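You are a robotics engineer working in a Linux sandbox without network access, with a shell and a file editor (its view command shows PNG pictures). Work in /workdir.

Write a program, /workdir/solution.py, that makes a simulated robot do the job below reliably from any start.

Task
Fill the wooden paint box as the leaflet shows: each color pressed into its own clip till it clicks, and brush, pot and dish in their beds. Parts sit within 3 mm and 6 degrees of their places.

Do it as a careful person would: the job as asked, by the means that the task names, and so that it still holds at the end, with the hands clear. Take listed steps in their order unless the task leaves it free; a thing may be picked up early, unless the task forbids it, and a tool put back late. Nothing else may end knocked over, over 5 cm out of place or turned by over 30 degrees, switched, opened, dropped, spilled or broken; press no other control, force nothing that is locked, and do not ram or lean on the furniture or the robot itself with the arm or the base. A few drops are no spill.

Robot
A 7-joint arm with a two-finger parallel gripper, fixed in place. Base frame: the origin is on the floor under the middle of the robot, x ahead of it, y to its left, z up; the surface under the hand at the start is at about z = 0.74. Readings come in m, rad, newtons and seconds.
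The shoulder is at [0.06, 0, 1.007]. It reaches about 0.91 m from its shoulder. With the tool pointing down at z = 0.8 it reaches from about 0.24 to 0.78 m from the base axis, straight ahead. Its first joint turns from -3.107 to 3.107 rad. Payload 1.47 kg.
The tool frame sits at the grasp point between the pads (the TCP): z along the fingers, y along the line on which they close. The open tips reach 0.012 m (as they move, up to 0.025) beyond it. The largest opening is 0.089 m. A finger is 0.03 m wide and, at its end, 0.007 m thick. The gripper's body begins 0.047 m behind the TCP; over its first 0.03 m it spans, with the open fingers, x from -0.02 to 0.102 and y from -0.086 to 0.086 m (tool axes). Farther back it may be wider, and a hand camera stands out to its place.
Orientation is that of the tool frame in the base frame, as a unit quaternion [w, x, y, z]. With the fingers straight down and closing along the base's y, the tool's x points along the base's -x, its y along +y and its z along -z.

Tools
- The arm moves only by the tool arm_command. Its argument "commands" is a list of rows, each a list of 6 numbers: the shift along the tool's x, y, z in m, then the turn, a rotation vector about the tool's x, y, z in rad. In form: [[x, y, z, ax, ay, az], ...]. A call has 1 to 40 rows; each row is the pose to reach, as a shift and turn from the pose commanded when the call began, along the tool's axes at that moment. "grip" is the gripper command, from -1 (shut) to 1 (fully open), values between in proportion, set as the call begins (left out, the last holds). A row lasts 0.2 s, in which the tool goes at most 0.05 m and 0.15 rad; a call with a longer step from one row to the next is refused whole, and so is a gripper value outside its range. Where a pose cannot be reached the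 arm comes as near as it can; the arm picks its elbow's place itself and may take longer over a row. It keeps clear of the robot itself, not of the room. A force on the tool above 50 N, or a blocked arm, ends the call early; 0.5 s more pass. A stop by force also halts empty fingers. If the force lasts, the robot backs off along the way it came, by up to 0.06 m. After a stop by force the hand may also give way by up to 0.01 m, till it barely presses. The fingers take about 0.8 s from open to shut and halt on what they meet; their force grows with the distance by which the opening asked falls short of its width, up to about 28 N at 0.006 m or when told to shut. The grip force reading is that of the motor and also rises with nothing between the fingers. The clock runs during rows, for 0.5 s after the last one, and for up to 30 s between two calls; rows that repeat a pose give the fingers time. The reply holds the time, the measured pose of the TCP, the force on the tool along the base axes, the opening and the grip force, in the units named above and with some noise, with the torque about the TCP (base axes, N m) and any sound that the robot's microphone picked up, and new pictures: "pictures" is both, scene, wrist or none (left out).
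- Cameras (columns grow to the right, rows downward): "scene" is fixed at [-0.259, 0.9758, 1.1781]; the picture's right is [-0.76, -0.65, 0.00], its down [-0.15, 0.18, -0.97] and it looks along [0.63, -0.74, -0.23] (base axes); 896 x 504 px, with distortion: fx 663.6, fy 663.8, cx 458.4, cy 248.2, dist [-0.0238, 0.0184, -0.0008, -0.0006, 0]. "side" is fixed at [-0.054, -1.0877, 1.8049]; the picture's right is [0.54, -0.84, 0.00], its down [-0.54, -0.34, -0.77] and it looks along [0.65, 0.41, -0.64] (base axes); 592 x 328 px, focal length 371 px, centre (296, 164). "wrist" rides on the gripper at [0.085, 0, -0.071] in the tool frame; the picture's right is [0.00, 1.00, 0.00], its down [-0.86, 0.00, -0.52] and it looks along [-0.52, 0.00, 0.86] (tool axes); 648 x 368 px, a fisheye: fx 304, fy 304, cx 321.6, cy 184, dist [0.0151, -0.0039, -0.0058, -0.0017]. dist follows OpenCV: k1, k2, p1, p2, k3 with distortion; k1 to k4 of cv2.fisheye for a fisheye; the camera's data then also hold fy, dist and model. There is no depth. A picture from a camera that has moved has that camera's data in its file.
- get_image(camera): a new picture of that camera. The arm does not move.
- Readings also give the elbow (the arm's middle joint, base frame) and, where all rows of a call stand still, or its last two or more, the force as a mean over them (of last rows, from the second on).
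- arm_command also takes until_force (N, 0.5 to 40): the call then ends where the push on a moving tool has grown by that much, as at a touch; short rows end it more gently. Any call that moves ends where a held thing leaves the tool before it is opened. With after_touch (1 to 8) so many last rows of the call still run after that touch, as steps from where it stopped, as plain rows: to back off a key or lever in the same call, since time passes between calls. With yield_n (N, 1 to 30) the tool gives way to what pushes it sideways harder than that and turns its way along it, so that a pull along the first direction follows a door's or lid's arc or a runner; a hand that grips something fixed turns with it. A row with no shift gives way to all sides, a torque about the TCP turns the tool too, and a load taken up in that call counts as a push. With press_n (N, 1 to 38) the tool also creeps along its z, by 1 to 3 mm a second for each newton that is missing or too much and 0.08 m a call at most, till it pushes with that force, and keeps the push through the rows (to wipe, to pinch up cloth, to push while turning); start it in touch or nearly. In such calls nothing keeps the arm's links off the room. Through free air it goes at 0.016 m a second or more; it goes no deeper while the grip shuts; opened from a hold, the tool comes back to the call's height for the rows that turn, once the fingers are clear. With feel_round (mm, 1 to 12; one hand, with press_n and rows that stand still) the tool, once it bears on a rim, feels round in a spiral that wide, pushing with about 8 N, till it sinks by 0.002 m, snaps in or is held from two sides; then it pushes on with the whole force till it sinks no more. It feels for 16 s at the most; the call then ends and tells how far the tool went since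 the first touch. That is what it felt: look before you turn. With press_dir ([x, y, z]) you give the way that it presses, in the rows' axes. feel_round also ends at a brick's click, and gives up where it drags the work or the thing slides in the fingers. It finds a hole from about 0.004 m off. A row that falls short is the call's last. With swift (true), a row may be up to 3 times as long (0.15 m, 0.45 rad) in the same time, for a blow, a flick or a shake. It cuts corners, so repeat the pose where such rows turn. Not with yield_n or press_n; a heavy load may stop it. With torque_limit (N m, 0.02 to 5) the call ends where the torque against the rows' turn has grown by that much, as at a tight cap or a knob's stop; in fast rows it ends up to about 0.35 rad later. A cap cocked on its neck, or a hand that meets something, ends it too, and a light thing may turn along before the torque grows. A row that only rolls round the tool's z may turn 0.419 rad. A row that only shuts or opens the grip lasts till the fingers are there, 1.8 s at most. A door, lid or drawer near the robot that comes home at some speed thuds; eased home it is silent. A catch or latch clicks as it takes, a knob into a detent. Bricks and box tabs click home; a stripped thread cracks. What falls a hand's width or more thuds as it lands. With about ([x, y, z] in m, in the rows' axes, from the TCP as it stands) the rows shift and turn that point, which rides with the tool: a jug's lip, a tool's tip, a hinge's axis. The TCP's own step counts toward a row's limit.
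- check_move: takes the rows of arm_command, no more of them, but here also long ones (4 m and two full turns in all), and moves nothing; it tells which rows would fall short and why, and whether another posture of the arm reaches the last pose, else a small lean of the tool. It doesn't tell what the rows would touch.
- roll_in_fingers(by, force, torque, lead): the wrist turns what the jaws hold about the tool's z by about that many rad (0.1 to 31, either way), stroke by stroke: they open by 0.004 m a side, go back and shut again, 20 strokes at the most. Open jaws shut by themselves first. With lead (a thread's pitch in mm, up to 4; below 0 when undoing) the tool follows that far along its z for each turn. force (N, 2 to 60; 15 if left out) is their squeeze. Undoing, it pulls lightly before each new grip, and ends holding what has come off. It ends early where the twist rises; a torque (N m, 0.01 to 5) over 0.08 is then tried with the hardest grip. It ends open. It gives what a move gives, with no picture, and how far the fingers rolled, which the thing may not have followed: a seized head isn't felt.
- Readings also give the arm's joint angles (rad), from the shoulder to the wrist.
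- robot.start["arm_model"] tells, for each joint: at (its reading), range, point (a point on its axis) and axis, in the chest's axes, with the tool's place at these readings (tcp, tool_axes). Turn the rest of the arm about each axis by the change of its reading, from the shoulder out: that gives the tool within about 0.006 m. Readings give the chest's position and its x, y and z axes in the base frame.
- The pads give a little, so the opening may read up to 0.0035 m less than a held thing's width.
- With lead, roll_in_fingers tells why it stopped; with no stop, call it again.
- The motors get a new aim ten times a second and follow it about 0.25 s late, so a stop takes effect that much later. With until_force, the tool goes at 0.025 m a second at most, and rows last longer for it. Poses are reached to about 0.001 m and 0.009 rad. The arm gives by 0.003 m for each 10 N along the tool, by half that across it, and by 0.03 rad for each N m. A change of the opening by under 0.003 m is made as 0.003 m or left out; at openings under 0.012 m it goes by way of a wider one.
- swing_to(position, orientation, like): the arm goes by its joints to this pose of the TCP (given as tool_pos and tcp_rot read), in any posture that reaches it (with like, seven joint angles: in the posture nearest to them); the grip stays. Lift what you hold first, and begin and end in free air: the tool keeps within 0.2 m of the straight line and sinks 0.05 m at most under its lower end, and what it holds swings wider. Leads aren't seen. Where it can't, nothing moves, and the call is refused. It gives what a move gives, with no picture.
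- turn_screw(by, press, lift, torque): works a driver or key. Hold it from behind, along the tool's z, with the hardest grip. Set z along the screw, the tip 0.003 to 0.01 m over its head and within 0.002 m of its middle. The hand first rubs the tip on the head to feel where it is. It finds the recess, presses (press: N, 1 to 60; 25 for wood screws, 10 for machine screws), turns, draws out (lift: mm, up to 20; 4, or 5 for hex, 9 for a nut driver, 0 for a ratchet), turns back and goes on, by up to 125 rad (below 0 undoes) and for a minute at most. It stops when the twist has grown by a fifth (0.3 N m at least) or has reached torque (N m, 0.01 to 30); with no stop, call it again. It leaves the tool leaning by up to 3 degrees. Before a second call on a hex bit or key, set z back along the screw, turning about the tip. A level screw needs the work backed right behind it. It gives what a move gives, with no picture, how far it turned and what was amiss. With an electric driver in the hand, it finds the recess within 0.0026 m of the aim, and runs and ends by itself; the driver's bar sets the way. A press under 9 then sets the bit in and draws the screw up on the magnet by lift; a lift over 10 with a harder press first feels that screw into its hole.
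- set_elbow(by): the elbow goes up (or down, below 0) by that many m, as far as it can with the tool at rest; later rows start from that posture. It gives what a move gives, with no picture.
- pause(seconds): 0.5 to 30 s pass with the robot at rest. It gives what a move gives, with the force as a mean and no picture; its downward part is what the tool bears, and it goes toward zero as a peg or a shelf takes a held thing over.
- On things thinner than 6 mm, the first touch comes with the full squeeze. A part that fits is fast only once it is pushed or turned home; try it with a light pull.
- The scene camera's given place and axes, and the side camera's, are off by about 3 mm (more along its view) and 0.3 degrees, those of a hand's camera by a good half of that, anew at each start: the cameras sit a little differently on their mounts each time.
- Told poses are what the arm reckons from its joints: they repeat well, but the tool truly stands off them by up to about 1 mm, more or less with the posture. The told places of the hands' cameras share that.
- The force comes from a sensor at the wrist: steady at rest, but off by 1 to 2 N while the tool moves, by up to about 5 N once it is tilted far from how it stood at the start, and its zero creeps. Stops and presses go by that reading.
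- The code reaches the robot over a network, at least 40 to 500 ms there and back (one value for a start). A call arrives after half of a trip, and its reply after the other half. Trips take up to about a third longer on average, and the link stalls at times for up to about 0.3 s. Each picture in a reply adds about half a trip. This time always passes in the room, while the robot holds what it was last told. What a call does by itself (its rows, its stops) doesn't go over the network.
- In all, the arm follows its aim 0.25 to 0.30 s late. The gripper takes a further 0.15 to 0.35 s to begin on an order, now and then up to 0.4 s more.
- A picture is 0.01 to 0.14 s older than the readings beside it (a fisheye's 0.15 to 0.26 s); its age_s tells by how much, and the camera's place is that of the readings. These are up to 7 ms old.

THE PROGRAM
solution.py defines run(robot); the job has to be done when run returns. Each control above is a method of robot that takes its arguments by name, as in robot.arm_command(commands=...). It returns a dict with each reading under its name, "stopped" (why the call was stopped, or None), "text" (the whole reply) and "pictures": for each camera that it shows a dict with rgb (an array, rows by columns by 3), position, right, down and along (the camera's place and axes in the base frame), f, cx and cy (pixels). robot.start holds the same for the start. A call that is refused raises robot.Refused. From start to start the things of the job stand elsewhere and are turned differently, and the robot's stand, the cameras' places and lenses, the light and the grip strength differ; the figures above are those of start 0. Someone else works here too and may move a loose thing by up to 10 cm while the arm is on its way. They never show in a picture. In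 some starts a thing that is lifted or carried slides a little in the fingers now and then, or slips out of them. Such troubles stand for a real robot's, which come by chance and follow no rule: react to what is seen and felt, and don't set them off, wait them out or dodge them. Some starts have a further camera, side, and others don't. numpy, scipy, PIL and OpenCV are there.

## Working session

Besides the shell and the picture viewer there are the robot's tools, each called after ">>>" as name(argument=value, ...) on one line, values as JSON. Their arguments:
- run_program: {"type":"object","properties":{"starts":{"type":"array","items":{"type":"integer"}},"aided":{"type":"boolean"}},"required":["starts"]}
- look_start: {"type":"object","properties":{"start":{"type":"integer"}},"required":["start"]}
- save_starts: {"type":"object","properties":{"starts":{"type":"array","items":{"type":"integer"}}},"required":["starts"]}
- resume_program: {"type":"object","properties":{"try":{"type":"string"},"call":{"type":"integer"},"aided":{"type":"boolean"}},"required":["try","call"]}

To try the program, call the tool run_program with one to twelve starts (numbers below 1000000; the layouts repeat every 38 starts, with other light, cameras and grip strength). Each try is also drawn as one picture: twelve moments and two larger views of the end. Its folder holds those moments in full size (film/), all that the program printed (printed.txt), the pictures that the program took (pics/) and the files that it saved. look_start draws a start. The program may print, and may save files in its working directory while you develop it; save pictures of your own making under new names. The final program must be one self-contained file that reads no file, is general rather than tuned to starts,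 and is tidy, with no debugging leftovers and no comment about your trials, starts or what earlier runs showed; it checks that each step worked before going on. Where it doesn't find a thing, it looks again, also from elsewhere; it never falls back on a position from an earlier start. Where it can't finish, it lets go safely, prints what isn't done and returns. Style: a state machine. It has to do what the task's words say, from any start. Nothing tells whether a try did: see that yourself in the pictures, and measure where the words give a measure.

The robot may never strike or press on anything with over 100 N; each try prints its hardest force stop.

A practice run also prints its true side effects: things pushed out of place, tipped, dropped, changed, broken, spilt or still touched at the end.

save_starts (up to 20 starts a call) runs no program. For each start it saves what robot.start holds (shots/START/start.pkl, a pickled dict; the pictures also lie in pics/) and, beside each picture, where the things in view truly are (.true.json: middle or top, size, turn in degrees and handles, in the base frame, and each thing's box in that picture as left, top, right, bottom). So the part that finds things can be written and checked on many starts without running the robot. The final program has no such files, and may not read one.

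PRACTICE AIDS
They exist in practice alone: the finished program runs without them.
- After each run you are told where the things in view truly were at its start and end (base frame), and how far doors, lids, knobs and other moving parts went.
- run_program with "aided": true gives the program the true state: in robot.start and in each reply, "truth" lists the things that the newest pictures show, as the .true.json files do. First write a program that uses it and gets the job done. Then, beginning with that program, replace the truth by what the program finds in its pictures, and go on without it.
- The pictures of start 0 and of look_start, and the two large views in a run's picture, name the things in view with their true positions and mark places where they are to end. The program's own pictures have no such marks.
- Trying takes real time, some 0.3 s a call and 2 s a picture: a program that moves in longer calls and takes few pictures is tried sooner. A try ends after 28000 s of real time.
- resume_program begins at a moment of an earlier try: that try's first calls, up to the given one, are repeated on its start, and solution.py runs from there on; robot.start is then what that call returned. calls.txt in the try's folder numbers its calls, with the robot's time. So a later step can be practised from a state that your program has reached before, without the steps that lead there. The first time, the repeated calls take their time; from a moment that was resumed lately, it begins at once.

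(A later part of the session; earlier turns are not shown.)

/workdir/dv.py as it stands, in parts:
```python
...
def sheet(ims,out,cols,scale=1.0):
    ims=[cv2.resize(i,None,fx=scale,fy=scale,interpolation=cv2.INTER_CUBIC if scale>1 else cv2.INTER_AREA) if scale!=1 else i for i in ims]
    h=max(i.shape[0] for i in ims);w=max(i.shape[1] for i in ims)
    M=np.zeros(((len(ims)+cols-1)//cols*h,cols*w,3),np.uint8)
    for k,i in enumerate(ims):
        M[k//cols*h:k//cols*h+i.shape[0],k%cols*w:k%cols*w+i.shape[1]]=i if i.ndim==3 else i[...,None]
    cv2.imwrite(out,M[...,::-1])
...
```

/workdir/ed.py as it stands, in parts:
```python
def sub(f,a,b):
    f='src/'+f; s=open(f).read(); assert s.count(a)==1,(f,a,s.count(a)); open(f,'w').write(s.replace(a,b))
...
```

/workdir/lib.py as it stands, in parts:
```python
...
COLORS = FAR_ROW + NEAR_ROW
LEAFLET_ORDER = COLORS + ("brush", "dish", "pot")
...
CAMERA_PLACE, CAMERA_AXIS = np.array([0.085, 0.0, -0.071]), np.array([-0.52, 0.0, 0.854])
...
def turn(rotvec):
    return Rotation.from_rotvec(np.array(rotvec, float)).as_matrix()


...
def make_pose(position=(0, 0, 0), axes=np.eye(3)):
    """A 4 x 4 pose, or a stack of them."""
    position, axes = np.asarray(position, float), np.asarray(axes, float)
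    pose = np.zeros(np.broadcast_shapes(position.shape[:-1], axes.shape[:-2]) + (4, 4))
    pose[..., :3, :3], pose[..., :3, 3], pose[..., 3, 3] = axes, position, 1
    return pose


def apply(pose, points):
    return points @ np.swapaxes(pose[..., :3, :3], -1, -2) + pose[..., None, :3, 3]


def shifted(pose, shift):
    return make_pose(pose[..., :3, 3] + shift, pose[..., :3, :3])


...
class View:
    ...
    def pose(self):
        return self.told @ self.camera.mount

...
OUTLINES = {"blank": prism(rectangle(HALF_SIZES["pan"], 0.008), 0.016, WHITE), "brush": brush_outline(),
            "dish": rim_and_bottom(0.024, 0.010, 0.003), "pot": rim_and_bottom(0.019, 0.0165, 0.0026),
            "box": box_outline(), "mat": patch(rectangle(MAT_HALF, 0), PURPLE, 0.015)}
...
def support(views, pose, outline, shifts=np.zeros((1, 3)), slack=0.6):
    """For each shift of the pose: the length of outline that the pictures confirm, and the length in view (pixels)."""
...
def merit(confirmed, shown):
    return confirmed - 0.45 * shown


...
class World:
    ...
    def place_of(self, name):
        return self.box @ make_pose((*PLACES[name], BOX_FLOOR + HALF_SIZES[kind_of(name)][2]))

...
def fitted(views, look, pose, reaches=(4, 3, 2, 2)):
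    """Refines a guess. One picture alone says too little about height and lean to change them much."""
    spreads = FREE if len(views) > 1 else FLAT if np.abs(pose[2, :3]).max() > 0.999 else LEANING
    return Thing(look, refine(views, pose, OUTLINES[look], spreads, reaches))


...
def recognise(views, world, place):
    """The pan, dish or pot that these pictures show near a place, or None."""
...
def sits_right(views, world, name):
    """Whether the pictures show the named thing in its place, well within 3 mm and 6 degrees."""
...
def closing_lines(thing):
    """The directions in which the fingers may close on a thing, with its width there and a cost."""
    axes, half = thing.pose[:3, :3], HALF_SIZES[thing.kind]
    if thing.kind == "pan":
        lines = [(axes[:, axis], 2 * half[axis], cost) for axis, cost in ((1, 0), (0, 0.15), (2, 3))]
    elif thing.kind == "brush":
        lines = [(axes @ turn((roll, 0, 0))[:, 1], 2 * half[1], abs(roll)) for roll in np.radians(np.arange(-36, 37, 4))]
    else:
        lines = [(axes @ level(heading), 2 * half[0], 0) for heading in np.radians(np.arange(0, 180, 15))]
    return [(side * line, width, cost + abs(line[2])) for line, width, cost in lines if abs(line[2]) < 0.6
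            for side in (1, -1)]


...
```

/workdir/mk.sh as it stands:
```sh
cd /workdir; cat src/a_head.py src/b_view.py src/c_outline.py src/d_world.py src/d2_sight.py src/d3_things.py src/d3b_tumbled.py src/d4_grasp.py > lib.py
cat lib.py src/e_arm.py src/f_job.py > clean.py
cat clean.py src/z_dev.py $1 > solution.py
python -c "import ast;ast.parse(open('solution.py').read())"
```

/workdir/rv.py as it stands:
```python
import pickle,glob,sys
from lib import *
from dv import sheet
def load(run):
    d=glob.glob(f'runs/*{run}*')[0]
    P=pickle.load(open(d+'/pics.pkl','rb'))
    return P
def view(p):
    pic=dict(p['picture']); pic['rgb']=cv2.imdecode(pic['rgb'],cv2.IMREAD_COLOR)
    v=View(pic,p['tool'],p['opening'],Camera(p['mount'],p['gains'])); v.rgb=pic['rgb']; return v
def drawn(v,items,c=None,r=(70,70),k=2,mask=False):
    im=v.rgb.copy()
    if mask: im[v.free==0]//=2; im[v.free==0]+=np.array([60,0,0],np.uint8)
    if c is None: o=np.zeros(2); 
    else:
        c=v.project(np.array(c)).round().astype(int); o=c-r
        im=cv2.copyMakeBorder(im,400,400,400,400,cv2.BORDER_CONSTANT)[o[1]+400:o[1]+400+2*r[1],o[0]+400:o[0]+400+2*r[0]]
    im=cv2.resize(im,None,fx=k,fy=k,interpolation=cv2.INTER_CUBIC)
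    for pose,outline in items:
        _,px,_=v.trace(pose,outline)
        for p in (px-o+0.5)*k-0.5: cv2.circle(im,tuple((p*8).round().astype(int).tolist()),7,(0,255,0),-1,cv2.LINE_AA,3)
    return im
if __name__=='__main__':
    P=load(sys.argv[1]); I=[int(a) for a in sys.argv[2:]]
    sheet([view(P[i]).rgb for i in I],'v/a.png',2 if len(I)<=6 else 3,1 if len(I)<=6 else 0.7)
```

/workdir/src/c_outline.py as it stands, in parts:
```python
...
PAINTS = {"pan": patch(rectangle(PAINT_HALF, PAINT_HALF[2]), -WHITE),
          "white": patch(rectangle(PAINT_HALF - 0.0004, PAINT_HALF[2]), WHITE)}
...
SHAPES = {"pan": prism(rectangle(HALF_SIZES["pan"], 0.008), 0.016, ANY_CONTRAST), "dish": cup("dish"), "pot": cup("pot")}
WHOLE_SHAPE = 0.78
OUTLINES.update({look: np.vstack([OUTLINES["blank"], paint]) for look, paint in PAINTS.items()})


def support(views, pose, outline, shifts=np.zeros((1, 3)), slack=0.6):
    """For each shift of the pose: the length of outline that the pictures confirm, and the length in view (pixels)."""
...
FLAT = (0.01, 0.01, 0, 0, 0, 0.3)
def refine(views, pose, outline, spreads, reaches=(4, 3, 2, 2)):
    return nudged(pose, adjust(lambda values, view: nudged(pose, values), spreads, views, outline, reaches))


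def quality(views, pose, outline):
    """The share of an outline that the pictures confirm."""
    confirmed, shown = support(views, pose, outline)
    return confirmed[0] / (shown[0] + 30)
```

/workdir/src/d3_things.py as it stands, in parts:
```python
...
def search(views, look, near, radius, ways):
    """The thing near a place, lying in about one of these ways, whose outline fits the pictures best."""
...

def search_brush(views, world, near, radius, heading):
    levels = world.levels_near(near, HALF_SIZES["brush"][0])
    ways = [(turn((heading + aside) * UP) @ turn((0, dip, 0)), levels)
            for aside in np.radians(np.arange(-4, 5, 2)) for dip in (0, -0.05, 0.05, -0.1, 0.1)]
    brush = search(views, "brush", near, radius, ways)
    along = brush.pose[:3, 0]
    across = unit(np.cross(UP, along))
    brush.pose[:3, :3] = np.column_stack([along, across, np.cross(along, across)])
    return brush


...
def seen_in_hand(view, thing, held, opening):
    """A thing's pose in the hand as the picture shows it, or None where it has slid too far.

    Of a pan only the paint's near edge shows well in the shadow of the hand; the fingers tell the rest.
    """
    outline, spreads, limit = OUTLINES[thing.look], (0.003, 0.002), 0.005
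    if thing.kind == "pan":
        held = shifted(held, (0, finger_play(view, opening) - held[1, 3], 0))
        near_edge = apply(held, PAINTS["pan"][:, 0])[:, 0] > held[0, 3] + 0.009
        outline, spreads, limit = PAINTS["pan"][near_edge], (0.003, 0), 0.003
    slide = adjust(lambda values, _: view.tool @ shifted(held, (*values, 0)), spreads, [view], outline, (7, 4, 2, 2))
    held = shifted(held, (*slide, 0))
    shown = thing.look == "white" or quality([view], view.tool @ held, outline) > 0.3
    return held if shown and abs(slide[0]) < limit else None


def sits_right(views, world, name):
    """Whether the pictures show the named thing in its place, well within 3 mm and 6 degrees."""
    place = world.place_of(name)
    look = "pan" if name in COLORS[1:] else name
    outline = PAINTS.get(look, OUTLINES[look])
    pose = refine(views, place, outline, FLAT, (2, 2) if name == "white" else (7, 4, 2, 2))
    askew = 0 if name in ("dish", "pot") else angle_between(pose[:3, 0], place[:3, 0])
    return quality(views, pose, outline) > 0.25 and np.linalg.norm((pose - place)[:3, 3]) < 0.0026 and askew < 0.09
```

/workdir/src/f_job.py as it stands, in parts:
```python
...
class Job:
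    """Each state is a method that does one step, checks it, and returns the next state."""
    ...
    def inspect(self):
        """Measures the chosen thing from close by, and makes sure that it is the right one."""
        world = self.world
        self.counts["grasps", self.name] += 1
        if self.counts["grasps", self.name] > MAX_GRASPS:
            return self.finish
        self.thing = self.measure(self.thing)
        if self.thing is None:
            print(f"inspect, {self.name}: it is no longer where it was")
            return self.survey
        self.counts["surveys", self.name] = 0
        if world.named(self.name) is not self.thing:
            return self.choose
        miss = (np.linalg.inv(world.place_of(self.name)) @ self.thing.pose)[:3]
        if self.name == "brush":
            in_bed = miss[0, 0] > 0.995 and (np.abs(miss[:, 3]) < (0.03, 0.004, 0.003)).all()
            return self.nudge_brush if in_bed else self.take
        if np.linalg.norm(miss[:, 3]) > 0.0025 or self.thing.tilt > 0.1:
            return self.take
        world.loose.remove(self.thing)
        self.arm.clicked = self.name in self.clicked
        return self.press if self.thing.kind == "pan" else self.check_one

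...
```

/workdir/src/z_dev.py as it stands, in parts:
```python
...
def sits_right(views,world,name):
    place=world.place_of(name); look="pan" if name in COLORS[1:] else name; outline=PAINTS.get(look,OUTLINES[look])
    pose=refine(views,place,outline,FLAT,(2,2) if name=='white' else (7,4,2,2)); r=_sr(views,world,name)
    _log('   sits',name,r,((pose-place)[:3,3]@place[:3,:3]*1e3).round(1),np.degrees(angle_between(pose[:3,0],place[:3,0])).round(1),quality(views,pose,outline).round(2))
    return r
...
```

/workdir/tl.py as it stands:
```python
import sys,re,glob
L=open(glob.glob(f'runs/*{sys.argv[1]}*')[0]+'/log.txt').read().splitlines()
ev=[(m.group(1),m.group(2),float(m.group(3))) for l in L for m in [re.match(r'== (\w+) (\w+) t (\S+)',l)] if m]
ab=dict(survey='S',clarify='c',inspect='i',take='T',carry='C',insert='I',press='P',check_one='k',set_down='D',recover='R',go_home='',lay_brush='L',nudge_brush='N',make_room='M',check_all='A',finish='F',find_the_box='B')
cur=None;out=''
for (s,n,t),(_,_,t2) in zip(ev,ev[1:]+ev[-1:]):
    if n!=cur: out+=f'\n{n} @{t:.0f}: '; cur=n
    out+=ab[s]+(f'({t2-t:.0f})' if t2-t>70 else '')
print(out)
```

```bash
cd /workdir; export OMP_NUM_THREADS=1 OPENBLAS_NUM_THREADS=1; grep "recognise \[583" runs/017_start6/log.txt; cat > t_cup2.py <<'E'
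from rv import *
import re,time
for run in sys.argv[1:]:
    P=load(run); o=[]
    for name in('dish','pot'):
        I=[i for i,p in enumerate(P) if p['state']=='inspect '+name][:2]
        if len(I)<2: continue
        V=[view(P[i]) for i in I]; p=P[I[0]]; W=World(p['box'],p['mat'],seated=p['seated'])
        c=[apply(v.tool,(CAMERA_PLACE+0.1635*CAMERA_AXIS)[None])[0] for v in V]; near=np.mean(c,axis=0)
        th=recognise(V,W,near)
        if th is None: o.append(f'{I[0]}:None'); continue
        fl=fitted(V,th.look,th.pose@make_pose(axes=turn((np.pi,0,0))))
        a,b=(merit(*support(V,t.pose,OUTLINES[th.look]))[0] for t in(th,fl))
        o.append(f"{name}>{th.look} t{np.degrees(th.tilt):.0f} {a:.0f}/{b:.0f}")
    print(run,' | '.join(o),flush=True)
E
(timeout 560 python t_cup2.py 015_start40 015_start55 015_start60 015_start63 014_start37 014_start6 014_start1 013_start30 > v/r1.txt & timeout 560 python t_cup2.py 015_start71 015_start73 015_start74 014_start15 014_start26 013_start0 013_start9 016_start67 > v/r2.txt; wait); cat v/r1.txt v/r2.txt
```

```text
   recognise [583, 584] [0.5204, 0.0621, 0.7677] ('pot', [0.5083, 0.0497, 0.7991], 22, 0.66)
015_start40 dish>dish t0 517/304 | pot>pot t0 396/192
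015_start55 dish>dish t0 522/292 | pot>pot t0 390/191
015_start60 dish>dish t0 553/301 | pot>pot t0 412/202
015_start63 dish>dish t0 543/300 | pot>pot t0 344/151
014_start37 dish>dish t0 534/299 | pot>pot t0 389/191
014_start6 dish>dish t0 522/298 | pot>pot t0 419/216
014_start1 dish>dish t0 509/291 | pot>pot t0 377/179
013_start30 dish>dish t0 546/303 | pot>pot t0 410/206
015_start71 dish>dish t0 523/289 | pot>pot t0 366/172
015_start73 dish>dish t0 555/303 | pot>pot t0 396/192
015_start74 dish>dish t0 554/303 | pot>pot t0 401/186
014_start15 dish>dish t0 514/293 | pot>pot t0 431/229
014_start26 dish>dish t0 513/303 | pot>pot t0 422/222
013_start0 dish>dish t0 490/299 | pot>pot t0 361/155
013_start9 dish>dish t0 527/292 | pot>pot t0 428/241
016_start67 dish>dish t0 532/297 | pot>pot t0 317/137
```

```bash
cd /workdir; cat mkres.py src/z_res.py; sed -n 118,130p runs/018_start40/calls.txt | cut -c1-200; grep -n "== .* pot\|DROP pot" runs/018_start9/log.txt | head -20
```

```text
# usage: mkres.py RUN CALL  -> writes src/z_res.py that restores the job's knowledge at that call of the try
from rv import *
import re
run,call=sys.argv[1],int(sys.argv[2])
P=load(run); log=open(glob.glob(f'runs/*{run}*')[0]+'/log.txt').read().splitlines()
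last=0
for l in log:
    m=re.search(r'^== .* call (\d+)',l)
    if m and int(m.group(1))>call: break
    m=re.search(r'^ +pic (\d+)',l)
    if m: last=int(m.group(1))
p=P[last]
s=f'''
def _start(self):
    self.arm.camera.mount=np.array({p['mount'].tolist()}); self.arm.camera.gains=np.array({p['gains'].tolist()},np.float32)
    self.world=World(np.array({p['box'].tolist()}),np.array({p['mat'].tolist()})); self.world.seated={p['seated']}
    self.clicked=[n for n in self.world.seated if n in COLORS]
    self.rise(); self.box_record=self.look_at_box()
    return self.survey
_start.__name__='find_the_box'; Job.find_the_box=_start
'''
open('src/z_res.py','w').write(s); print(last,p['state'],p['seated'])

def _start(self):
    self.arm.camera.mount=np.array([[0.999991461025169, 0.0028133087765197873, -0.003027072922094796, 0.002204185213517749], [-0.002814821115274207, 0.9999959156423851, -0.0004954600254061846, 0.0019078739106781768], [0.003025666676408566, 0.0005039764634640852, 0.9999952956633783, 0.00017507370201184087], [0.0, 0.0, 0.0, 1.0]]); self.arm.camera.gains=np.array([0.9450869560241699, 0.991780161857605, 1.071112871170044],np.float32)
    self.world=World(np.array([[0.009277398133450441, 0.9999569640158888, 0.0, 0.5374222711870654], [-0.9999569640158885, 0.009277398133450453, 0.0, 0.24777997773804966], [0.0, 0.0, 0.9999999999999992, 0.7483413601349979], [0.0, 0.0, 0.0, 1.0]]),np.array([[0.0008507181681334912, 0.9999996381392338, 0.0, 0.6107610785543254], [-0.9999996381392338, 0.0008507181681334912, 0.0, 0.2488733062524026], [0.0, 0.0, 1.0, 0.7483413601349979], [0.0, 0.0, 0.0, 1.0]])); self.world.seated=['white', 'yellow', 'orange', 'red', 'pink', 'purple', 'blue', 'teal', 'green', 'brown', 'grey', 'black']
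    self.clicked=[n for n in self.world.seated if n in COLORS]
    self.rise(); self.box_record=self.look_at_box()
    return self.survey
_start.__name__='find_the_box'; Job.find_the_box=_start
118 341.2 s arm_command
119 343.1 s arm_command
120 344.9 s arm_command
121 347.7 s arm_command
122 349.1 s arm_command
123 351.1 s arm_command
124 352.7 s arm_command
125 355.9 s arm_command
126 357.4 s swing_to
127 358.4 s swing_to
128 361.4 s arm_command
129 365.7 s arm_command
130 368.7 s arm_command
2118:== inspect pot t 5839.6 call 1626
2123:== take pot t 5853.7 call 1629
2133:   DROP pot [0.5966, -0.0369, 0.7493]
2134:== recover pot t 5869.8 call 1636
2135:== go_home pot t 5869.8 call 1636
2137:== survey pot t 5880.9 call 1641
2151:== clarify pot t 5926.2 call 1654
2168:== survey pot t 5993.8 call 1668
2182:== clarify pot t 6042.4 call 1681
2238:== finish pot t 6289.5 call 1726
```

```bash
cd /workdir; export OMP_NUM_THREADS=1 OPENBLAS_NUM_THREADS=1; python mkres.py 018_start40 128; cat > src/z_nudge.py <<'E'

OFF=[0.007,-0.006,0.015]; _lay=Job.lay_brush; _chk=Job.check_one
def lay_brush(self):
    if OFF: self.held=self.held@make_pose((-OFF.pop(0),0,0)); print('OFFSET brush')
    return _lay(self)
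lay_brush.__name__='lay_brush'; Job.lay_brush=lay_brush
E
sh mk.sh "src/z_res.py src/z_nudge.py"
```

```text
47 go_home red ['white', 'yellow', 'orange']
```

>>> resume_program(try="018_start40", call=127, aided=true)

```text
start 40: the program ran to its end; ended at 1802 s after 480 calls; force stops 0; side effects: none; picture: runs/019_start40/film.png
truly, at the start (base frame, m): water pot middle [0.649, 0.015, 0.766], turned -114.0 degrees; mixing dish middle [0.637, -0.271, 0.759], turned -20.0 degrees; water brush middle [0.666, 0.43, 0.759], turned -108.0 degrees; white paint pan middle [0.481, -0.1, 0.757], turned -34.0 degrees; yellow paint pan middle [0.545, 0.326, 0.757], turned -98.0 degrees; orange paint pan middle [0.465, -0.237, 0.757], turned 39.0 degrees; red paint pan middle [0.447, 0.314, 0.757], turned 102.0 degrees; pink paint pan middle [0.49, 0.447, 0.757], turned 58.0 degrees; purple paint pan middle [0.736, -0.11, 0.757], turned 4.0 degrees; blue paint pan middle [0.749, 0.095, 0.757], turned 126.0 degrees; teal paint pan middle [0.423, 0.015, 0.755], turned 44.0 degrees; green paint pan middle [0.53, -0.264, 0.757], turned -14.0 degrees; brown paint pan middle [0.548, 0.46, 0.757], turned -10.0 degrees; grey paint pan middle [0.531, -0.143, 0.757], turned 112.0 degrees; black paint pan middle [0.436, 0.38, 0.757], turned -63.0 degrees; wooden paint box middle [0.535, 0.1, 0.759], turned -90.0 degrees
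truly, at the end (base frame, m): water pot middle [0.565, 0.019, 0.778], turned -108.0 degrees; mixing dish middle [0.507, 0.02, 0.771], turned 13.0 degrees; water brush middle [0.536, 0.124, 0.77], turned -90.0 degrees; white paint pan middle [0.564, 0.195, 0.769], turned -90.0 degrees; yellow paint pan middle [0.564, 0.17, 0.769], turned -90.0 degrees; orange paint pan middle [0.564, 0.145, 0.769], turned 90.0 degrees; red paint pan middle [0.564, 0.12, 0.769], turned -90.0 degrees; pink paint pan middle [0.564, 0.095, 0.769], turned -90.0 degrees; purple paint pan middle [0.565, 0.07, 0.769], turned -90.0 degrees; blue paint pan middle [0.506, 0.195, 0.769], turned -90.0 degrees; teal paint pan middle [0.506, 0.17, 0.769], turned 90.0 degrees; green paint pan middle [0.506, 0.145, 0.769], turned -90.0 degrees; brown paint pan middle [0.506, 0.12, 0.769], turned -90.0 degrees; grey paint pan middle [0.506, 0.095, 0.769], turned 90.0 degrees; black paint pan middle [0.507, 0.07, 0.769], turned -90.0 degrees; wooden paint box middle [0.535, 0.099, 0.759], turned -90.0 degrees
inspect, purple: it is no longer where it was
OFFSET brush
The box is filled.
t 1801.6 pics 188 calls 481
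```

```bash
cd /workdir; export OMP_NUM_THREADS=1 OPENBLAS_NUM_THREADS=1; python tl.py 019_start40; awk '/== take brush/{f=1} f' runs/019_start40/log.txt | cut -c1-200 | grep -A22 "== carry brush"; grep "sits brush" runs/*/log.txt; cat > t_x.py <<'E'
from rv import *
P=load('019_start40'); I=[i for i,p in enumerate(P) if p['state'] in('check_one brush',)]+[len(P)-1]
ims=[]
for i in I:
    v=view(P[i]); W=World(P[i]['box'],P[i]['mat']); pl=W.place_of('brush')
    ims+=[drawn(v,[],pl[:3,3],(200,40),3),drawn(v,[(pl,OUTLINES['brush'])],pl[:3,3],(200,40),3)]
sheet(ims,'v/a.png',1)
E
python t_x.py
```

```text
None @361: Sc
red @458: ScSc(117)iTMTDiiTDiTCIPk
pink @932: iTCIPk
purple @988: iSciTDiTCIPk
blue @1204: iTCIPk
teal @1272: iTDiTCIPk
green @1382: iTCIPk
brown @1439: iTCIPk
grey @1494: iTCIPk
black @1557: iTCIPk
brush @1614: iTDiTCLk
dish @1703: iTCIk
pot @1752: iTCIk
None @1798: AF
== carry brush t 1687.8 call 439
      pic 175
   inhand [-0.38, -0.99, 0.0]
== lay_brush brush t 1691.7 call 440
      [0.5356, 0.1227, 0.814] [-0.3, 0.4, 25.3] F [0.4, 0.6, 0.0] gap 0.012  
      [0.5347, 0.1224, 0.8074] [-0.0, -0.5, 18.7] F [0.1, 0.7, 0.0] gap 0.012  
      [0.5359, 0.1223, 0.803] [0.3, 0.6, 14.3] F [0.2, 0.8, 0.0] gap 0.012  
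      [0.536, 0.1223, 0.8032] [0.3, 0.6, 14.4] F [0.3, 0.5, -0.0] gap 0.0232  
      [0.5356, 0.1227, 0.8286]  F [0.4, 0.8, -0.2] gap 0.0232  
== check_one brush t 1698.6 call 445
      pic 176
   sits brush True [0.8, -0.7, 0.0] 0.8 0.8
   box [0.5366, 0.0979, 0.7484] -89.88
== inspect dish t 1703.2 call 446
      pic 177
      pic 178
   recognise [177, 178] [0.6379, -0.2719, 0.7584] ('dish', [0.6383, -0.2722, 0.7584], 0, 0.91)
   thing dish [0.6383, -0.2722, 0.7584] tilt 0 None None
== take dish t 1717.2 call 449
      [0.6397, -0.2721, 0.8214]  F [-0.2, 0.2, -0.1] gap 0.0588  
      [0.6404, -0.2713, 0.8204]  F [0.2, 0.6, 0.1] gap 0.0588  
      pic 179
      [0.6399, -0.2722, 0.7848]  F [0.1, 1.0, 0.2] gap 0.0588  
runs/013_start0/log.txt:   sits brush True [-0.7, -0.6, 0.0] 0.6 0.94
runs/013_start0/log.txt:   sits brush True [-0.8, -0.6, 0.0] 0.6 0.94
runs/013_start30/log.txt:   sits brush True [0.4, -0.1, 0.0] 0.3 0.92
runs/013_start30/log.txt:   sits brush True [0.6, -0.1, 0.0] 0.3 0.91
runs/013_start9/log.txt:   sits brush True [0.1, -1.3, 0.0] 0.1 0.92
runs/013_start9/log.txt:   sits brush True [0.2, -1.3, 0.0] 0.0 0.92
runs/014_start1/log.txt:   sits brush True [0.4, 0.1, 0.0] 0.2 0.91
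runs/014_start1/log.txt:   sits brush True [0.5, -0.0, 0.0] 0.2 0.91
runs/014_start15/log.txt:   sits brush True [-0.7, 0.2, 0.0] 0.3 0.94
runs/014_start15/log.txt:   sits brush True [-0.6, 0.2, 0.0] 0.3 0.93
runs/014_start26/log.txt:   sits brush True [0.1, -0.4, 0.0] 0.0 0.92
runs/014_start26/log.txt:   sits brush True [0.3, -0.4, 0.0] 0.1 0.91
runs/014_start34/log.txt:   sits brush True [-0.7, 0.6, 0.0] 0.1 0.95
runs/014_start34/log.txt:   sits brush True [-0.7, 0.6, 0.0] 0.1 0.94
runs/014_start37/log.txt:   sits brush True [-0.8, -0.5, 0.0] 0.3 0.93
runs/014_start37/log.txt:   sits brush True [-0.8, -0.5, 0.0] 0.3 0.94
runs/014_start6/log.txt:   sits brush True [-0.1, -1.1, 0.0] 0.5 0.92
runs/014_start6/log.txt:   sits brush True [-0.1, -1.0, 0.0] 0.4 0.91
runs/015_start40/log.txt:   sits brush True [-0.7, -0.3, 0.0] 0.1 0.89
runs/015_start40/log.txt:   sits brush True [-0.6, -0.4, 0.0] 0.1 0.89
runs/015_start55/log.txt:   sits brush True [-0.3, -1.5, 0.0] 0.7 0.9
runs/015_start55/log.txt:   sits brush True [-0.4, -1.6, 0.0] 0.8 0.89
runs/015_start60/log.txt:   sits brush True [-1.3, -0.4, 0.0] 0.1 0.92
runs/015_start60/log.txt:   sits brush True [-1.2, -0.3, 0.0] 0.2 0.91
runs/015_start63/log.txt:   sits brush True [-0.1, -1.2, 0.0] 0.2 0.89
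runs/015_start63/log.txt:   sits brush True [-0.0, -1.1, 0.0] 0.2 0.9
runs/015_start69/log.txt:   sits brush True [-0.7, -0.2, 0.0] 0.1 0.91
runs/015_start71/log.txt:   sits brush True [-0.2, 0.1, 0.0] 0.1 0.9
runs/015_start71/log.txt:   sits brush True [-0.3, 0.1, 0.0] 0.1 0.88
runs/015_start73/log.txt:   sits brush True [0.4, 0.5, 0.0] 0.1 0.9
runs/015_start73/log.txt:   sits brush True [0.5, 0.6, 0.0] 0.1 0.88
runs/015_start74/log.txt:   sits brush True [-0.7, -0.6, 0.0] 0.1 0.89
runs/015_start74/log.txt:   sits brush True [-0.7, -0.5, 0.0] 0.2 0.92
runs/016_start67/log.txt:   sits brush True [1.0, -0.0, 0.0] 0.5 0.89
runs/016_start67/log.txt:   sits brush True [1.0, -0.0, 0.0] 0.4 0.89
runs/017_start6/log.txt:   sits brush True [-0.2, -1.0, 0.0] 0.2 0.88
runs/018_start34/log.txt:   sits brush True [-0.2, -1.2, 0.0] 0.2 0.89
runs/018_start34/log.txt:   sits brush True [-0.1, -1.0, 0.0] 0.3 0.88
runs/018_start74/log.txt:   sits brush True [-0.2, -0.6, 0.0] 0.1 0.89
runs/018_start74/log.txt:   sits brush True [-0.4, -1.1, 0.0] 0.6 0.88
runs/018_start9/log.txt:   sits brush True [0.4, -1.3, 0.0] 0.9 0.64
runs/019_start40/log.txt:   sits brush True [0.8, -0.7, 0.0] 0.8 0.8
runs/019_start40/log.txt:   sits brush True [1.0, -0.6, 0.0] 0.9 0.79
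```

View /workdir/v/a.png

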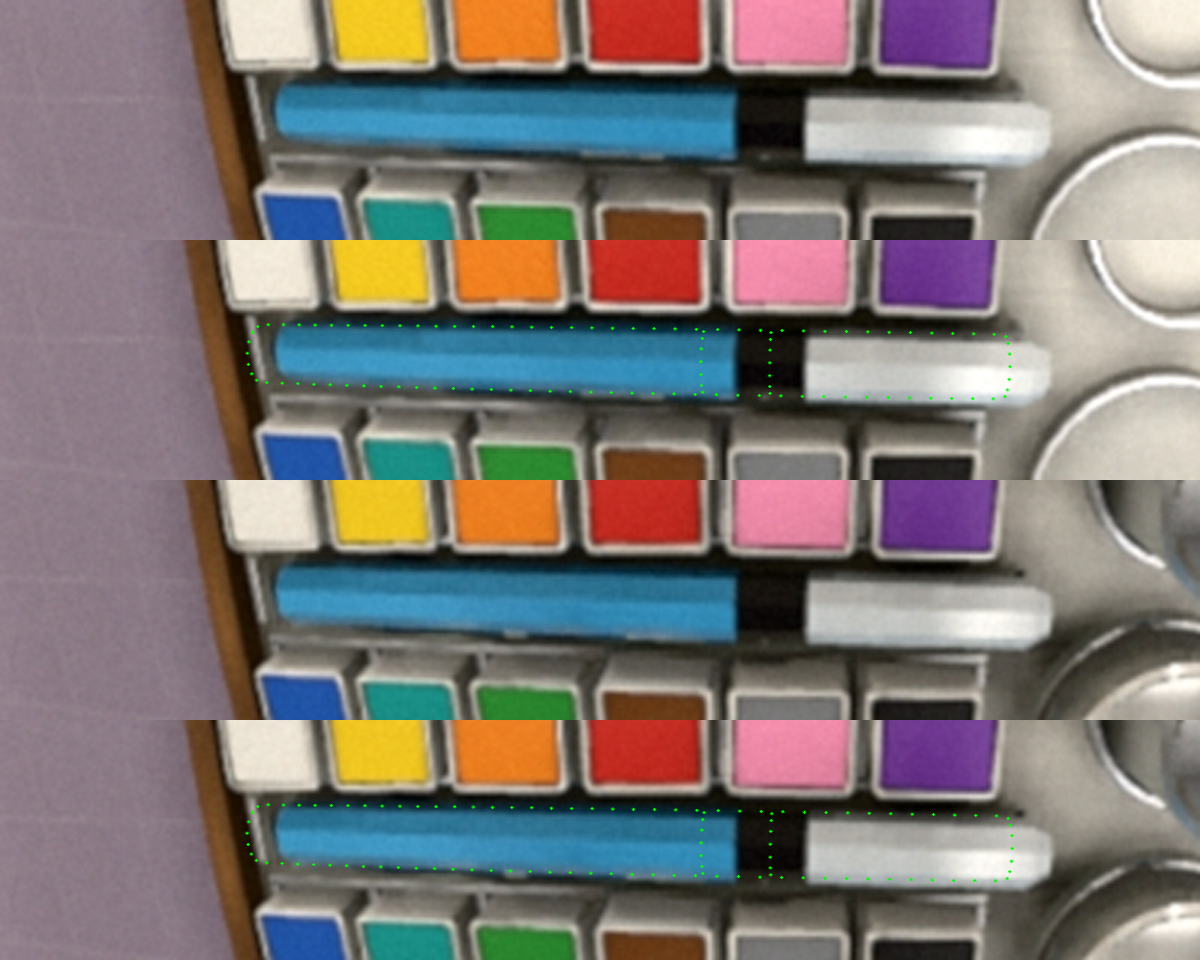

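```bash
cd /workdir; export OMP_NUM_THREADS=1 OPENBLAS_NUM_THREADS=1; python - <<'E'
from ed import *
sub('c_outline.py','''WHOLE_SHAPE = 0.78
OUTLINES.update({look: np.vstack([OUTLINES["blank"], paint]) for look, paint in PAINTS.items()})
''','''OUTLINES.update({look: np.vstack([OUTLINES["blank"], paint]) for look, paint in PAINTS.items()})
BRUSH_MARKS = OUTLINES["brush"][np.abs(OUTLINES["brush"][:, 1, 0]) < 1e-9]
WHOLE_SHAPE = 0.78
''')
sub('d3_things.py','''def search_brush(''','''def slid_to_marks(views, pose):
    """The brush's long edges say nothing about its place along itself, so that is found by its band and its ends."""
    poses = [pose @ make_pose((slide, 0, 0)) for slide in np.arange(-0.04, 0.04, 0.0005)]
    return max(poses, key=lambda pose: merit(*support(views, pose, BRUSH_MARKS))[0])


def search_brush(''')
E
sh mk.sh; cat > t_mk.py <<'E'
from rv import *
import time
for d in sorted(glob.glob('runs/01[3-9]*/pics.pkl'))[int(sys.argv[1])::2]:
    run=d.split('/')[1]; P=load(run); o=[]
    for i,p in enumerate(P):
        if p['state']=='carry brush' and p['held'] is not None:
            v=view(p); pose=v.tool@p['held']; s=slid_to_marks([v],pose); f=refine([v],s,OUTLINES['brush'],FLAT,(7,4,2,2))
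            o.append(f"H{'+' if p['held'][0,0]>0 else '-'} {(np.linalg.inv(pose)@s)[0,3]*1e3:.1f}>{(np.linalg.inv(pose)@f)[0,3]*1e3:.1f} q{quality([v],s,BRUSH_MARKS):.2f}>{quality([v],f,BRUSH_MARKS):.2f}")
        if p['state'] in('check_one brush','check_all None'):
            v=view(p); pose=World(p['box'],p['mat']).place_of('brush'); s=slid_to_marks([v],pose); f=refine([v],s,OUTLINES['brush'],FLAT,(7,4,2,2))
            o.append(f"B {(np.linalg.inv(pose)@s)[0,3]*1e3:.1f}>{(np.linalg.inv(pose)@f)[0,3]*1e3:.1f} q{quality([v],s,BRUSH_MARKS):.2f}>{quality([v],f,BRUSH_MARKS):.2f}")
    print(run,' | '.join(o),flush=True)
E
(timeout 560 python t_mk.py 0 > v/r1.txt & timeout 560 python t_mk.py 1 > v/r2.txt; wait); sort v/r1.txt v/r2.txt
```

```text
013_start0 H- 3.0>2.5 q0.75>0.76 | H+ 1.0>0.5 q0.70>0.71 | B -1.5>-0.9 q0.73>0.72 | B -2.0>-0.8 q0.71>0.70
013_start30 H- -0.5>-1.0 q0.77>0.78 | B -0.5>0.5 q0.67>0.62 | B 2.0>0.7 q0.70>0.57
013_start9 H- 0.5>0.9 q0.69>0.76 | B 1.0>0.1 q0.67>0.63 | B 1.5>0.1 q0.71>0.60
014_start1 H- -0.5>-0.1 q0.73>0.76 | B 1.5>0.3 q0.69>0.58 | B 1.5>0.4 q0.71>0.57
014_start15 H- -3.5>-2.6 q0.64>0.74 | B -1.5>-0.8 q0.71>0.70 | B -1.5>-0.6 q0.74>0.67
014_start26 H+ 0.5>-0.2 q0.67>0.66 | B -0.5>0.2 q0.71>0.62 | B 1.5>0.2 q0.70>0.58
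014_start34 H- 1.5>1.4 q0.72>0.75 | B -1.0>-0.5 q0.72>0.74 | B -1.5>-0.6 q0.72>0.73
014_start37 H+ 0.0>-0.6 q0.61>0.64 | B -0.5>-0.9 q0.74>0.74 | B -0.5>-0.8 q0.73>0.73
014_start6 H+ -1.0>-1.8 q0.56>0.51 | B 1.5>0.2 q0.70>0.61 | B 1.5>-0.1 q0.70>0.58
015_start40 H+ 0.0>-0.5 q0.71>0.64 | B -1.0>-0.6 q0.72>0.69 | B -1.5>-0.7 q0.72>0.65
015_start55 H+ 0.5>-0.2 q0.66>0.66 | B -0.5>-0.1 q0.71>0.68 | B -1.5>-0.3 q0.69>0.66
015_start60 H+ 2.0>1.4 q0.71>0.66 | B -1.5>-1.4 q0.73>0.73 | B -3.0>-1.7 q0.73>0.73
015_start63 H- 1.5>1.9 q0.56>0.74 | B -0.5>0.1 q0.71>0.64 | B -0.5>-0.0 q0.71>0.64
015_start67 
015_start69 H- -1.0>-0.6 q0.73>0.78 | B -1.5>-0.7 q0.72>0.68
015_start71 H+ -0.5>-0.8 q0.66>0.65 | B -1.0>-0.3 q0.71>0.69 | B -1.5>-0.3 q0.72>0.67
015_start73 H+ -2.0>-2.6 q0.71>0.65 | B 1.5>0.1 q0.68>0.62 | B 1.5>0.5 q0.73>0.60
015_start74 H- -1.5>-1.7 q0.77>0.78 | B -2.0>-0.8 q0.73>0.68 | B -2.0>-0.7 q0.72>0.66
016_start67 H- 2.5>3.5 q0.68>0.74 | B 2.0>0.8 q0.68>0.60 | B 2.0>1.0 q0.73>0.63
017_start34 
017_start40 
017_start6 H+ 0.5>-0.1 q0.69>0.64 | B -1.5>-0.4 q0.69>0.60
017_start74 
018_start34 H+ 1.5>0.9 q0.60>0.64 | B -1.0>-0.5 q0.69>0.64 | B -1.5>-0.1 q0.67>0.62
018_start40 
018_start74 H+ 0.5>-0.1 q0.70>0.69 | B -1.5>-0.3 q0.67>0.60 | B -1.0>-0.4 q0.70>0.62
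018_start9 H+ 26.5>26.2 q0.67>0.72 | B 23.0>22.3 q0.64>0.64
019_start40 H+ 0.5>-0.4 q0.68>0.65 | B 7.5>6.4 q0.66>0.65 | B 7.5>6.4 q0.70>0.71
```

```bash
cd /workdir; export OMP_NUM_THREADS=1 OPENBLAS_NUM_THREADS=1; python - <<'E'
from ed import *
sub('d3_things.py','''    brush = search(views, "brush", near, radius, ways)
''','''    brush = fitted(views, "brush", slid_to_marks(views, search(views, "brush", near, radius, ways).pose))
''')
sub('d3_things.py','''    if thing.kind == "pan":
        held = shifted(held, (0, finger_play''','''    if thing.kind == "brush":
        held = np.linalg.inv(view.tool) @ slid_to_marks([view], view.tool @ held)
    if thing.kind == "pan":
        held = shifted(held, (0, finger_play''')
sub('d3_things.py','''    pose = refine(views, place, outline, FLAT, (2, 2) if name == "white" else (7, 4, 2, 2))
''','''    guess = slid_to_marks(views, place) if name == "brush" else place
    pose = refine(views, guess, outline, FLAT, (2, 2) if name == "white" else (7, 4, 2, 2))
''')
sub('z_dev.py',"pose=refine(views,place,outline,FLAT","pose=refine(views,slid_to_marks(views,place) if name=='brush' else place,outline,FLAT")
sub('f_job.py','(0.03, 0.004, 0.003)','(0.04, 0.004, 0.006)')
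E
sh mk.sh; grep -h "sits" runs/01[3-9]*/log.txt | awk '{n=$2; if(n!="white"&&n!="brush"&&n!="dish"&&n!="pot") n="pan"; q=$NF; c[n]++; if(!(n in mn)||q<mn[n]) mn[n]=q; s[n]+=q; if($3=="False") print} END{for(n in c) print n,c[n],mn[n],s[n]/c[n]}'; grep -h "sits \(dish\|pot\|white\)" runs/01[3-9]*/log.txt | awk '{print $2,$NF}' | sort | awk '{a[$1]=a[$1]" "$2} END{for(k in a) print k,a[k]}'
```

```text
pan 490 0.73 0.83202
dish 42 0.68 0.795238
white 46 0.7 0.746957
pot 40 0.51 0.6435
brush 43 0.64 0.896744
dish  0.68 0.69 0.73 0.74 0.74 0.75 0.75 0.75 0.76 0.77 0.77 0.77 0.77 0.78 0.78 0.78 0.78 0.79 0.79 0.79 0.8 0.8 0.8 0.81 0.81 0.81 0.81 0.82 0.82 0.82 0.82 0.83 0.83 0.83 0.83 0.84 0.84 0.85 0.85 0.86 0.87 0.89
white  0.7 0.7 0.7 0.7 0.71 0.71 0.72 0.72 0.73 0.73 0.73 0.73 0.73 0.73 0.74 0.74 0.74 0.74 0.74 0.74 0.74 0.74 0.75 0.75 0.75 0.75 0.75 0.76 0.76 0.76 0.76 0.76 0.76 0.76 0.77 0.77 0.77 0.77 0.77 0.77 0.78 0.78 0.78 0.79 0.79 0.79
pot  0.51 0.52 0.53 0.53 0.54 0.55 0.56 0.56 0.57 0.57 0.59 0.6 0.64 0.64 0.64 0.65 0.66 0.66 0.66 0.66 0.66 0.66 0.67 0.67 0.67 0.68 0.68 0.68 0.68 0.69 0.69 0.69 0.71 0.72 0.72 0.72 0.72 0.72 0.73 0.74
```

```bash
cd /workdir; export OMP_NUM_THREADS=1 OPENBLAS_NUM_THREADS=1; cat > t_sit.py <<'E'
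from rv import *
from collections import defaultdict
R=defaultdict(list)
for run in sys.argv[1:]:
    P=load(run)
    for i,p in enumerate(P):
        if p['state'].startswith('check_one') or (p['state'].startswith('find_the_box') and i==5):
            cur=p['state'].split()[1]; v=view(p); W=World(p['box'],p['mat'])
            for name in LEAFLET_ORDER:
                if name in (p['seated'] or []) or name==cur: continue
                if name not in('white','brush','dish','pot') and name!=LEAFLET_ORDER[len(p['seated'])+1]: continue
                place=W.place_of(name); look="pan" if name in COLORS[1:] else name; outline=PAINTS.get(look,OUTLINES[look])
                pose=refine([v],slid_to_marks([v],place) if name=='brush' else place,outline,FLAT,(2,2) if name=='white' else (7,4,2,2))
                R[look].append((quality([v],pose,outline),np.linalg.norm((pose-place)[:3,3])*1e3,sits_right([v],W,name)))
for k,r in R.items():
    r=np.array(r); print(k,len(r),'accepted',int(r[:,2].sum()),'q max',r[:,0].max().round(2),'q of accepted',np.sort(r[r[:,2]>0,0])[-6:].round(2))
E
(timeout 560 python t_sit.py 013_start0 014_start1 015_start55 015_start63 > v/r1.txt & timeout 560 python t_sit.py 014_start15 015_start60 015_start73 014_start37 > v/r2.txt; wait); cat v/r1.txt v/r2.txt
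```

```text
white 4 accepted 4 q max 0.42 q of accepted [0.34 0.38 0.39 0.42]
pan 48 accepted 7 q max 0.63 q of accepted [0.43 0.45 0.48 0.49 0.49 0.49]
brush 52 accepted 4 q max 0.4 q of accepted [0.25 0.25 0.26 0.28]
dish 56 accepted 43 q max 0.34 q of accepted [0.32 0.32 0.33 0.33 0.33 0.34]
pot 60 accepted 3 q max 0.3 q of accepted [0.26 0.26 0.26]
white 4 accepted 4 q max 0.42 q of accepted [0.39 0.39 0.39 0.42]
pan 48 accepted 8 q max 0.59 q of accepted [0.42 0.43 0.43 0.43 0.46 0.54]
brush 52 accepted 1 q max 0.3 q of accepted [0.29]
dish 56 accepted 24 q max 0.37 q of accepted [0.32 0.32 0.32 0.33 0.33 0.34]
pot 60 accepted 12 q max 0.28 q of accepted [0.27 0.27 0.27 0.27 0.27 0.28]
```

```bash
cd /workdir; export OMP_NUM_THREADS=1 OPENBLAS_NUM_THREADS=1; python - <<'E'
from ed import *
sub('d3_things.py','''    return quality(views, pose, outline) > 0.25 and np.linalg.norm((pose - place)[:3, 3]) < 0.0026 and askew < 0.09
''','''    shown = quality(views, pose, outline) > (0.35 if name == "pot" else 0.52)
    return shown and np.linalg.norm((pose - place)[:3, 3]) < 0.0026 and askew < 0.09
''')
E
grep -n "== lay_brush\|== inspect brush" runs/019_start40/log.txt; tail -3 runs/019_start40/calls.txt; head -3 runs/019_start40/calls.txt; python mkres.py 019_start40 447; sed -i "s/'black'\]$/'black']/" src/z_res.py; grep -n "1698.6\|1703.2" runs/019_start40/calls.txt
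```

```text
615:== inspect brush t 1614.4 call 416
636:== inspect brush t 1659.5 call 431
651:== lay_brush brush t 1691.7 call 440
605 1797.8 s arm_command
606 1799.9 s arm_command
607 1801.6 s arm_command
1 3.6 s swing_to
2 5.6 s arm_command
3 10.2 s arm_command
178 inspect dish ['white', 'yellow', 'orange', 'red', 'pink', 'purple', 'blue', 'teal', 'green', 'brown', 'grey', 'black', 'brush']
571:571 1698.6 s arm_command
572:572 1703.2 s arm_command
```

```bash
cd /workdir; export OMP_NUM_THREADS=1 OPENBLAS_NUM_THREADS=1; sed -i "s/, 'brush'\]/]/" src/z_res.py; grep -c brush src/z_res.py; sh mk.sh "src/z_res.py"
```

```text
0
```

>>> resume_program(try="019_start40", call=571, aided=true)

```text
start 40: the program ran to its end; ended at 1917 s after 67 calls; force stops 0; side effects: none; picture: runs/020_start40/film.png
truly, at the start (base frame, m): water pot middle [0.649, 0.015, 0.766], turned -114.0 degrees; mixing dish middle [0.637, -0.271, 0.759], turned -20.0 degrees; water brush middle [0.666, 0.43, 0.759], turned -108.0 degrees; white paint pan middle [0.481, -0.1, 0.757], turned -34.0 degrees; yellow paint pan middle [0.545, 0.326, 0.757], turned -98.0 degrees; orange paint pan middle [0.465, -0.237, 0.757], turned 39.0 degrees; red paint pan middle [0.447, 0.314, 0.757], turned 102.0 degrees; pink paint pan middle [0.49, 0.447, 0.757], turned 58.0 degrees; purple paint pan middle [0.736, -0.11, 0.757], turned 4.0 degrees; blue paint pan middle [0.749, 0.095, 0.757], turned 126.0 degrees; teal paint pan middle [0.423, 0.015, 0.755], turned 44.0 degrees; green paint pan middle [0.53, -0.264, 0.757], turned -14.0 degrees; brown paint pan middle [0.548, 0.46, 0.757], turned -10.0 degrees; grey paint pan middle [0.531, -0.143, 0.757], turned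 112.0 degrees; black paint pan middle [0.436, 0.38, 0.757], turned -63.0 degrees; wooden paint box middle [0.535, 0.1, 0.759], turned -90.0 degrees
truly, at the end (base frame, m): water pot middle [0.565, 0.02, 0.778], turned -108.0 degrees; mixing dish middle [0.506, 0.02, 0.771], turned 12.0 degrees; water brush middle [0.536, 0.13, 0.767], turned -90.0 degrees; white paint pan middle [0.564, 0.195, 0.769], turned -90.0 degrees; yellow paint pan middle [0.564, 0.17, 0.769], turned -90.0 degrees; orange paint pan middle [0.564, 0.145, 0.769], turned 90.0 degrees; red paint pan middle [0.564, 0.12, 0.769], turned -90.0 degrees; pink paint pan middle [0.564, 0.095, 0.769], turned -90.0 degrees; purple paint pan middle [0.565, 0.07, 0.769], turned -90.0 degrees; blue paint pan middle [0.506, 0.195, 0.769], turned -90.0 degrees; teal paint pan middle [0.506, 0.17, 0.769], turned 90.0 degrees; green paint pan middle [0.506, 0.145, 0.769], turned -90.0 degrees; brown paint pan middle [0.506, 0.12, 0.769], turned -90.0 degrees; grey paint pan middle [0.506, 0.095, 0.769], turned 90.0 degrees; black paint pan middle [0.507, 0.07, 0.769], turned -90.0 degrees; wooden paint box middle [0.535, 0.099, 0.759], turned -90.0 degrees
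The box is filled.
t 1916.4 pics 34 calls 68
```

```bash
cd /workdir; ls runs | tail -4; python tl.py 020_start40; grep -A14 "== nudge_brush" runs/020_start40/log.txt | cut -c1-180; grep -n "slid_to_marks\|make_room\|has_blue_handle" clean.py
```

```text
018_start74
018_start9
019_start40
020_start40

None @1705: Sc
brush @1792: iNk
dish @1821: iTCIk
pot @1868: iTCIk
None @1912: AF
== nudge_brush brush t 1805.2 call 29
      [0.5367, 0.0269, 0.8241]  F [0.5, 0.7, 0.3] gap 0.0  
      [0.5373, 0.0271, 0.7935]  F [0.4, 0.5, 0.5] gap 0.0  
      [0.5373, 0.0391, 0.7936]  F [0.5, 0.6, 0.5] gap 0.0  
      [0.5366, 0.0357, 0.8242]  F [0.8, 0.8, 0.5] gap 0.0  
== check_one brush t 1816.0 call 33
      pic 22
   sits brush True [-0.0, 0.1, 0.0] 0.2 0.88
   box [0.5366, 0.0982, 0.7484] -89.88
== inspect dish t 1820.6 call 34
      pic 23
      pic 24
   recognise [23, 24] [0.6383, -0.2718, 0.7584] ('dish', [0.6385, -0.2715, 0.7584], 0, 0.92)
   thing dish [0.6385, -0.2715, 0.7584] tilt 0 None None
== take dish t 1834.6 call 37
867:def slid_to_marks(views, pose):
877:    brush = fitted(views, "brush", slid_to_marks(views, search(views, "brush", near, radius, ways).pose))
922:def has_blue_handle(view, brush):
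938:            found += [brush] if brush and has_blue_handle(view, brush) else []
980:        held = np.linalg.inv(view.tool) @ slid_to_marks([view], view.tool @ held)
996:    guess = slid_to_marks(views, place) if name == "brush" else place
1607:            return self.make_room
1636:    def make_room(self):
```

```bash
cd /workdir; sh mk.sh; cat stat.sh; cat truth.py | head -20; ls runs/020_start40 runs/015_start74; cp -r src src_021
```

```text
for d in runs/$1_*; do echo "## $d"; sh ins.sh $d | tr '\n' ' ' | sed -E 's/([a-z]{3})[a-z]*: /\1/g'; echo; grep -E 'inhand' $d/log.txt | tr '\n' ' ' | sed 's/   inhand//g; s/, 0.0\]/]/g; s/, /,/g; s/  */ /g'; echo; grep -E 'sits (brush|dish|pot)' $d/log.txt | tail -3 | tr '\n' ' '; echo; done
import json,glob,numpy as np
def truth(s):
    T={}
    for f in glob.glob(f'shots/{s}/pics/*.true.json'):
        for t in json.load(open(f))['things']: T[t['name']]=t
    return T
runs/015_start74:
calls.txt
film
film.png
log.txt
pics
pics.pkl
printed.txt
solution.py

runs/020_start40:
calls.txt
film
film.png
log.txt
pics
pics.pkl
printed.txt
solution.py
```

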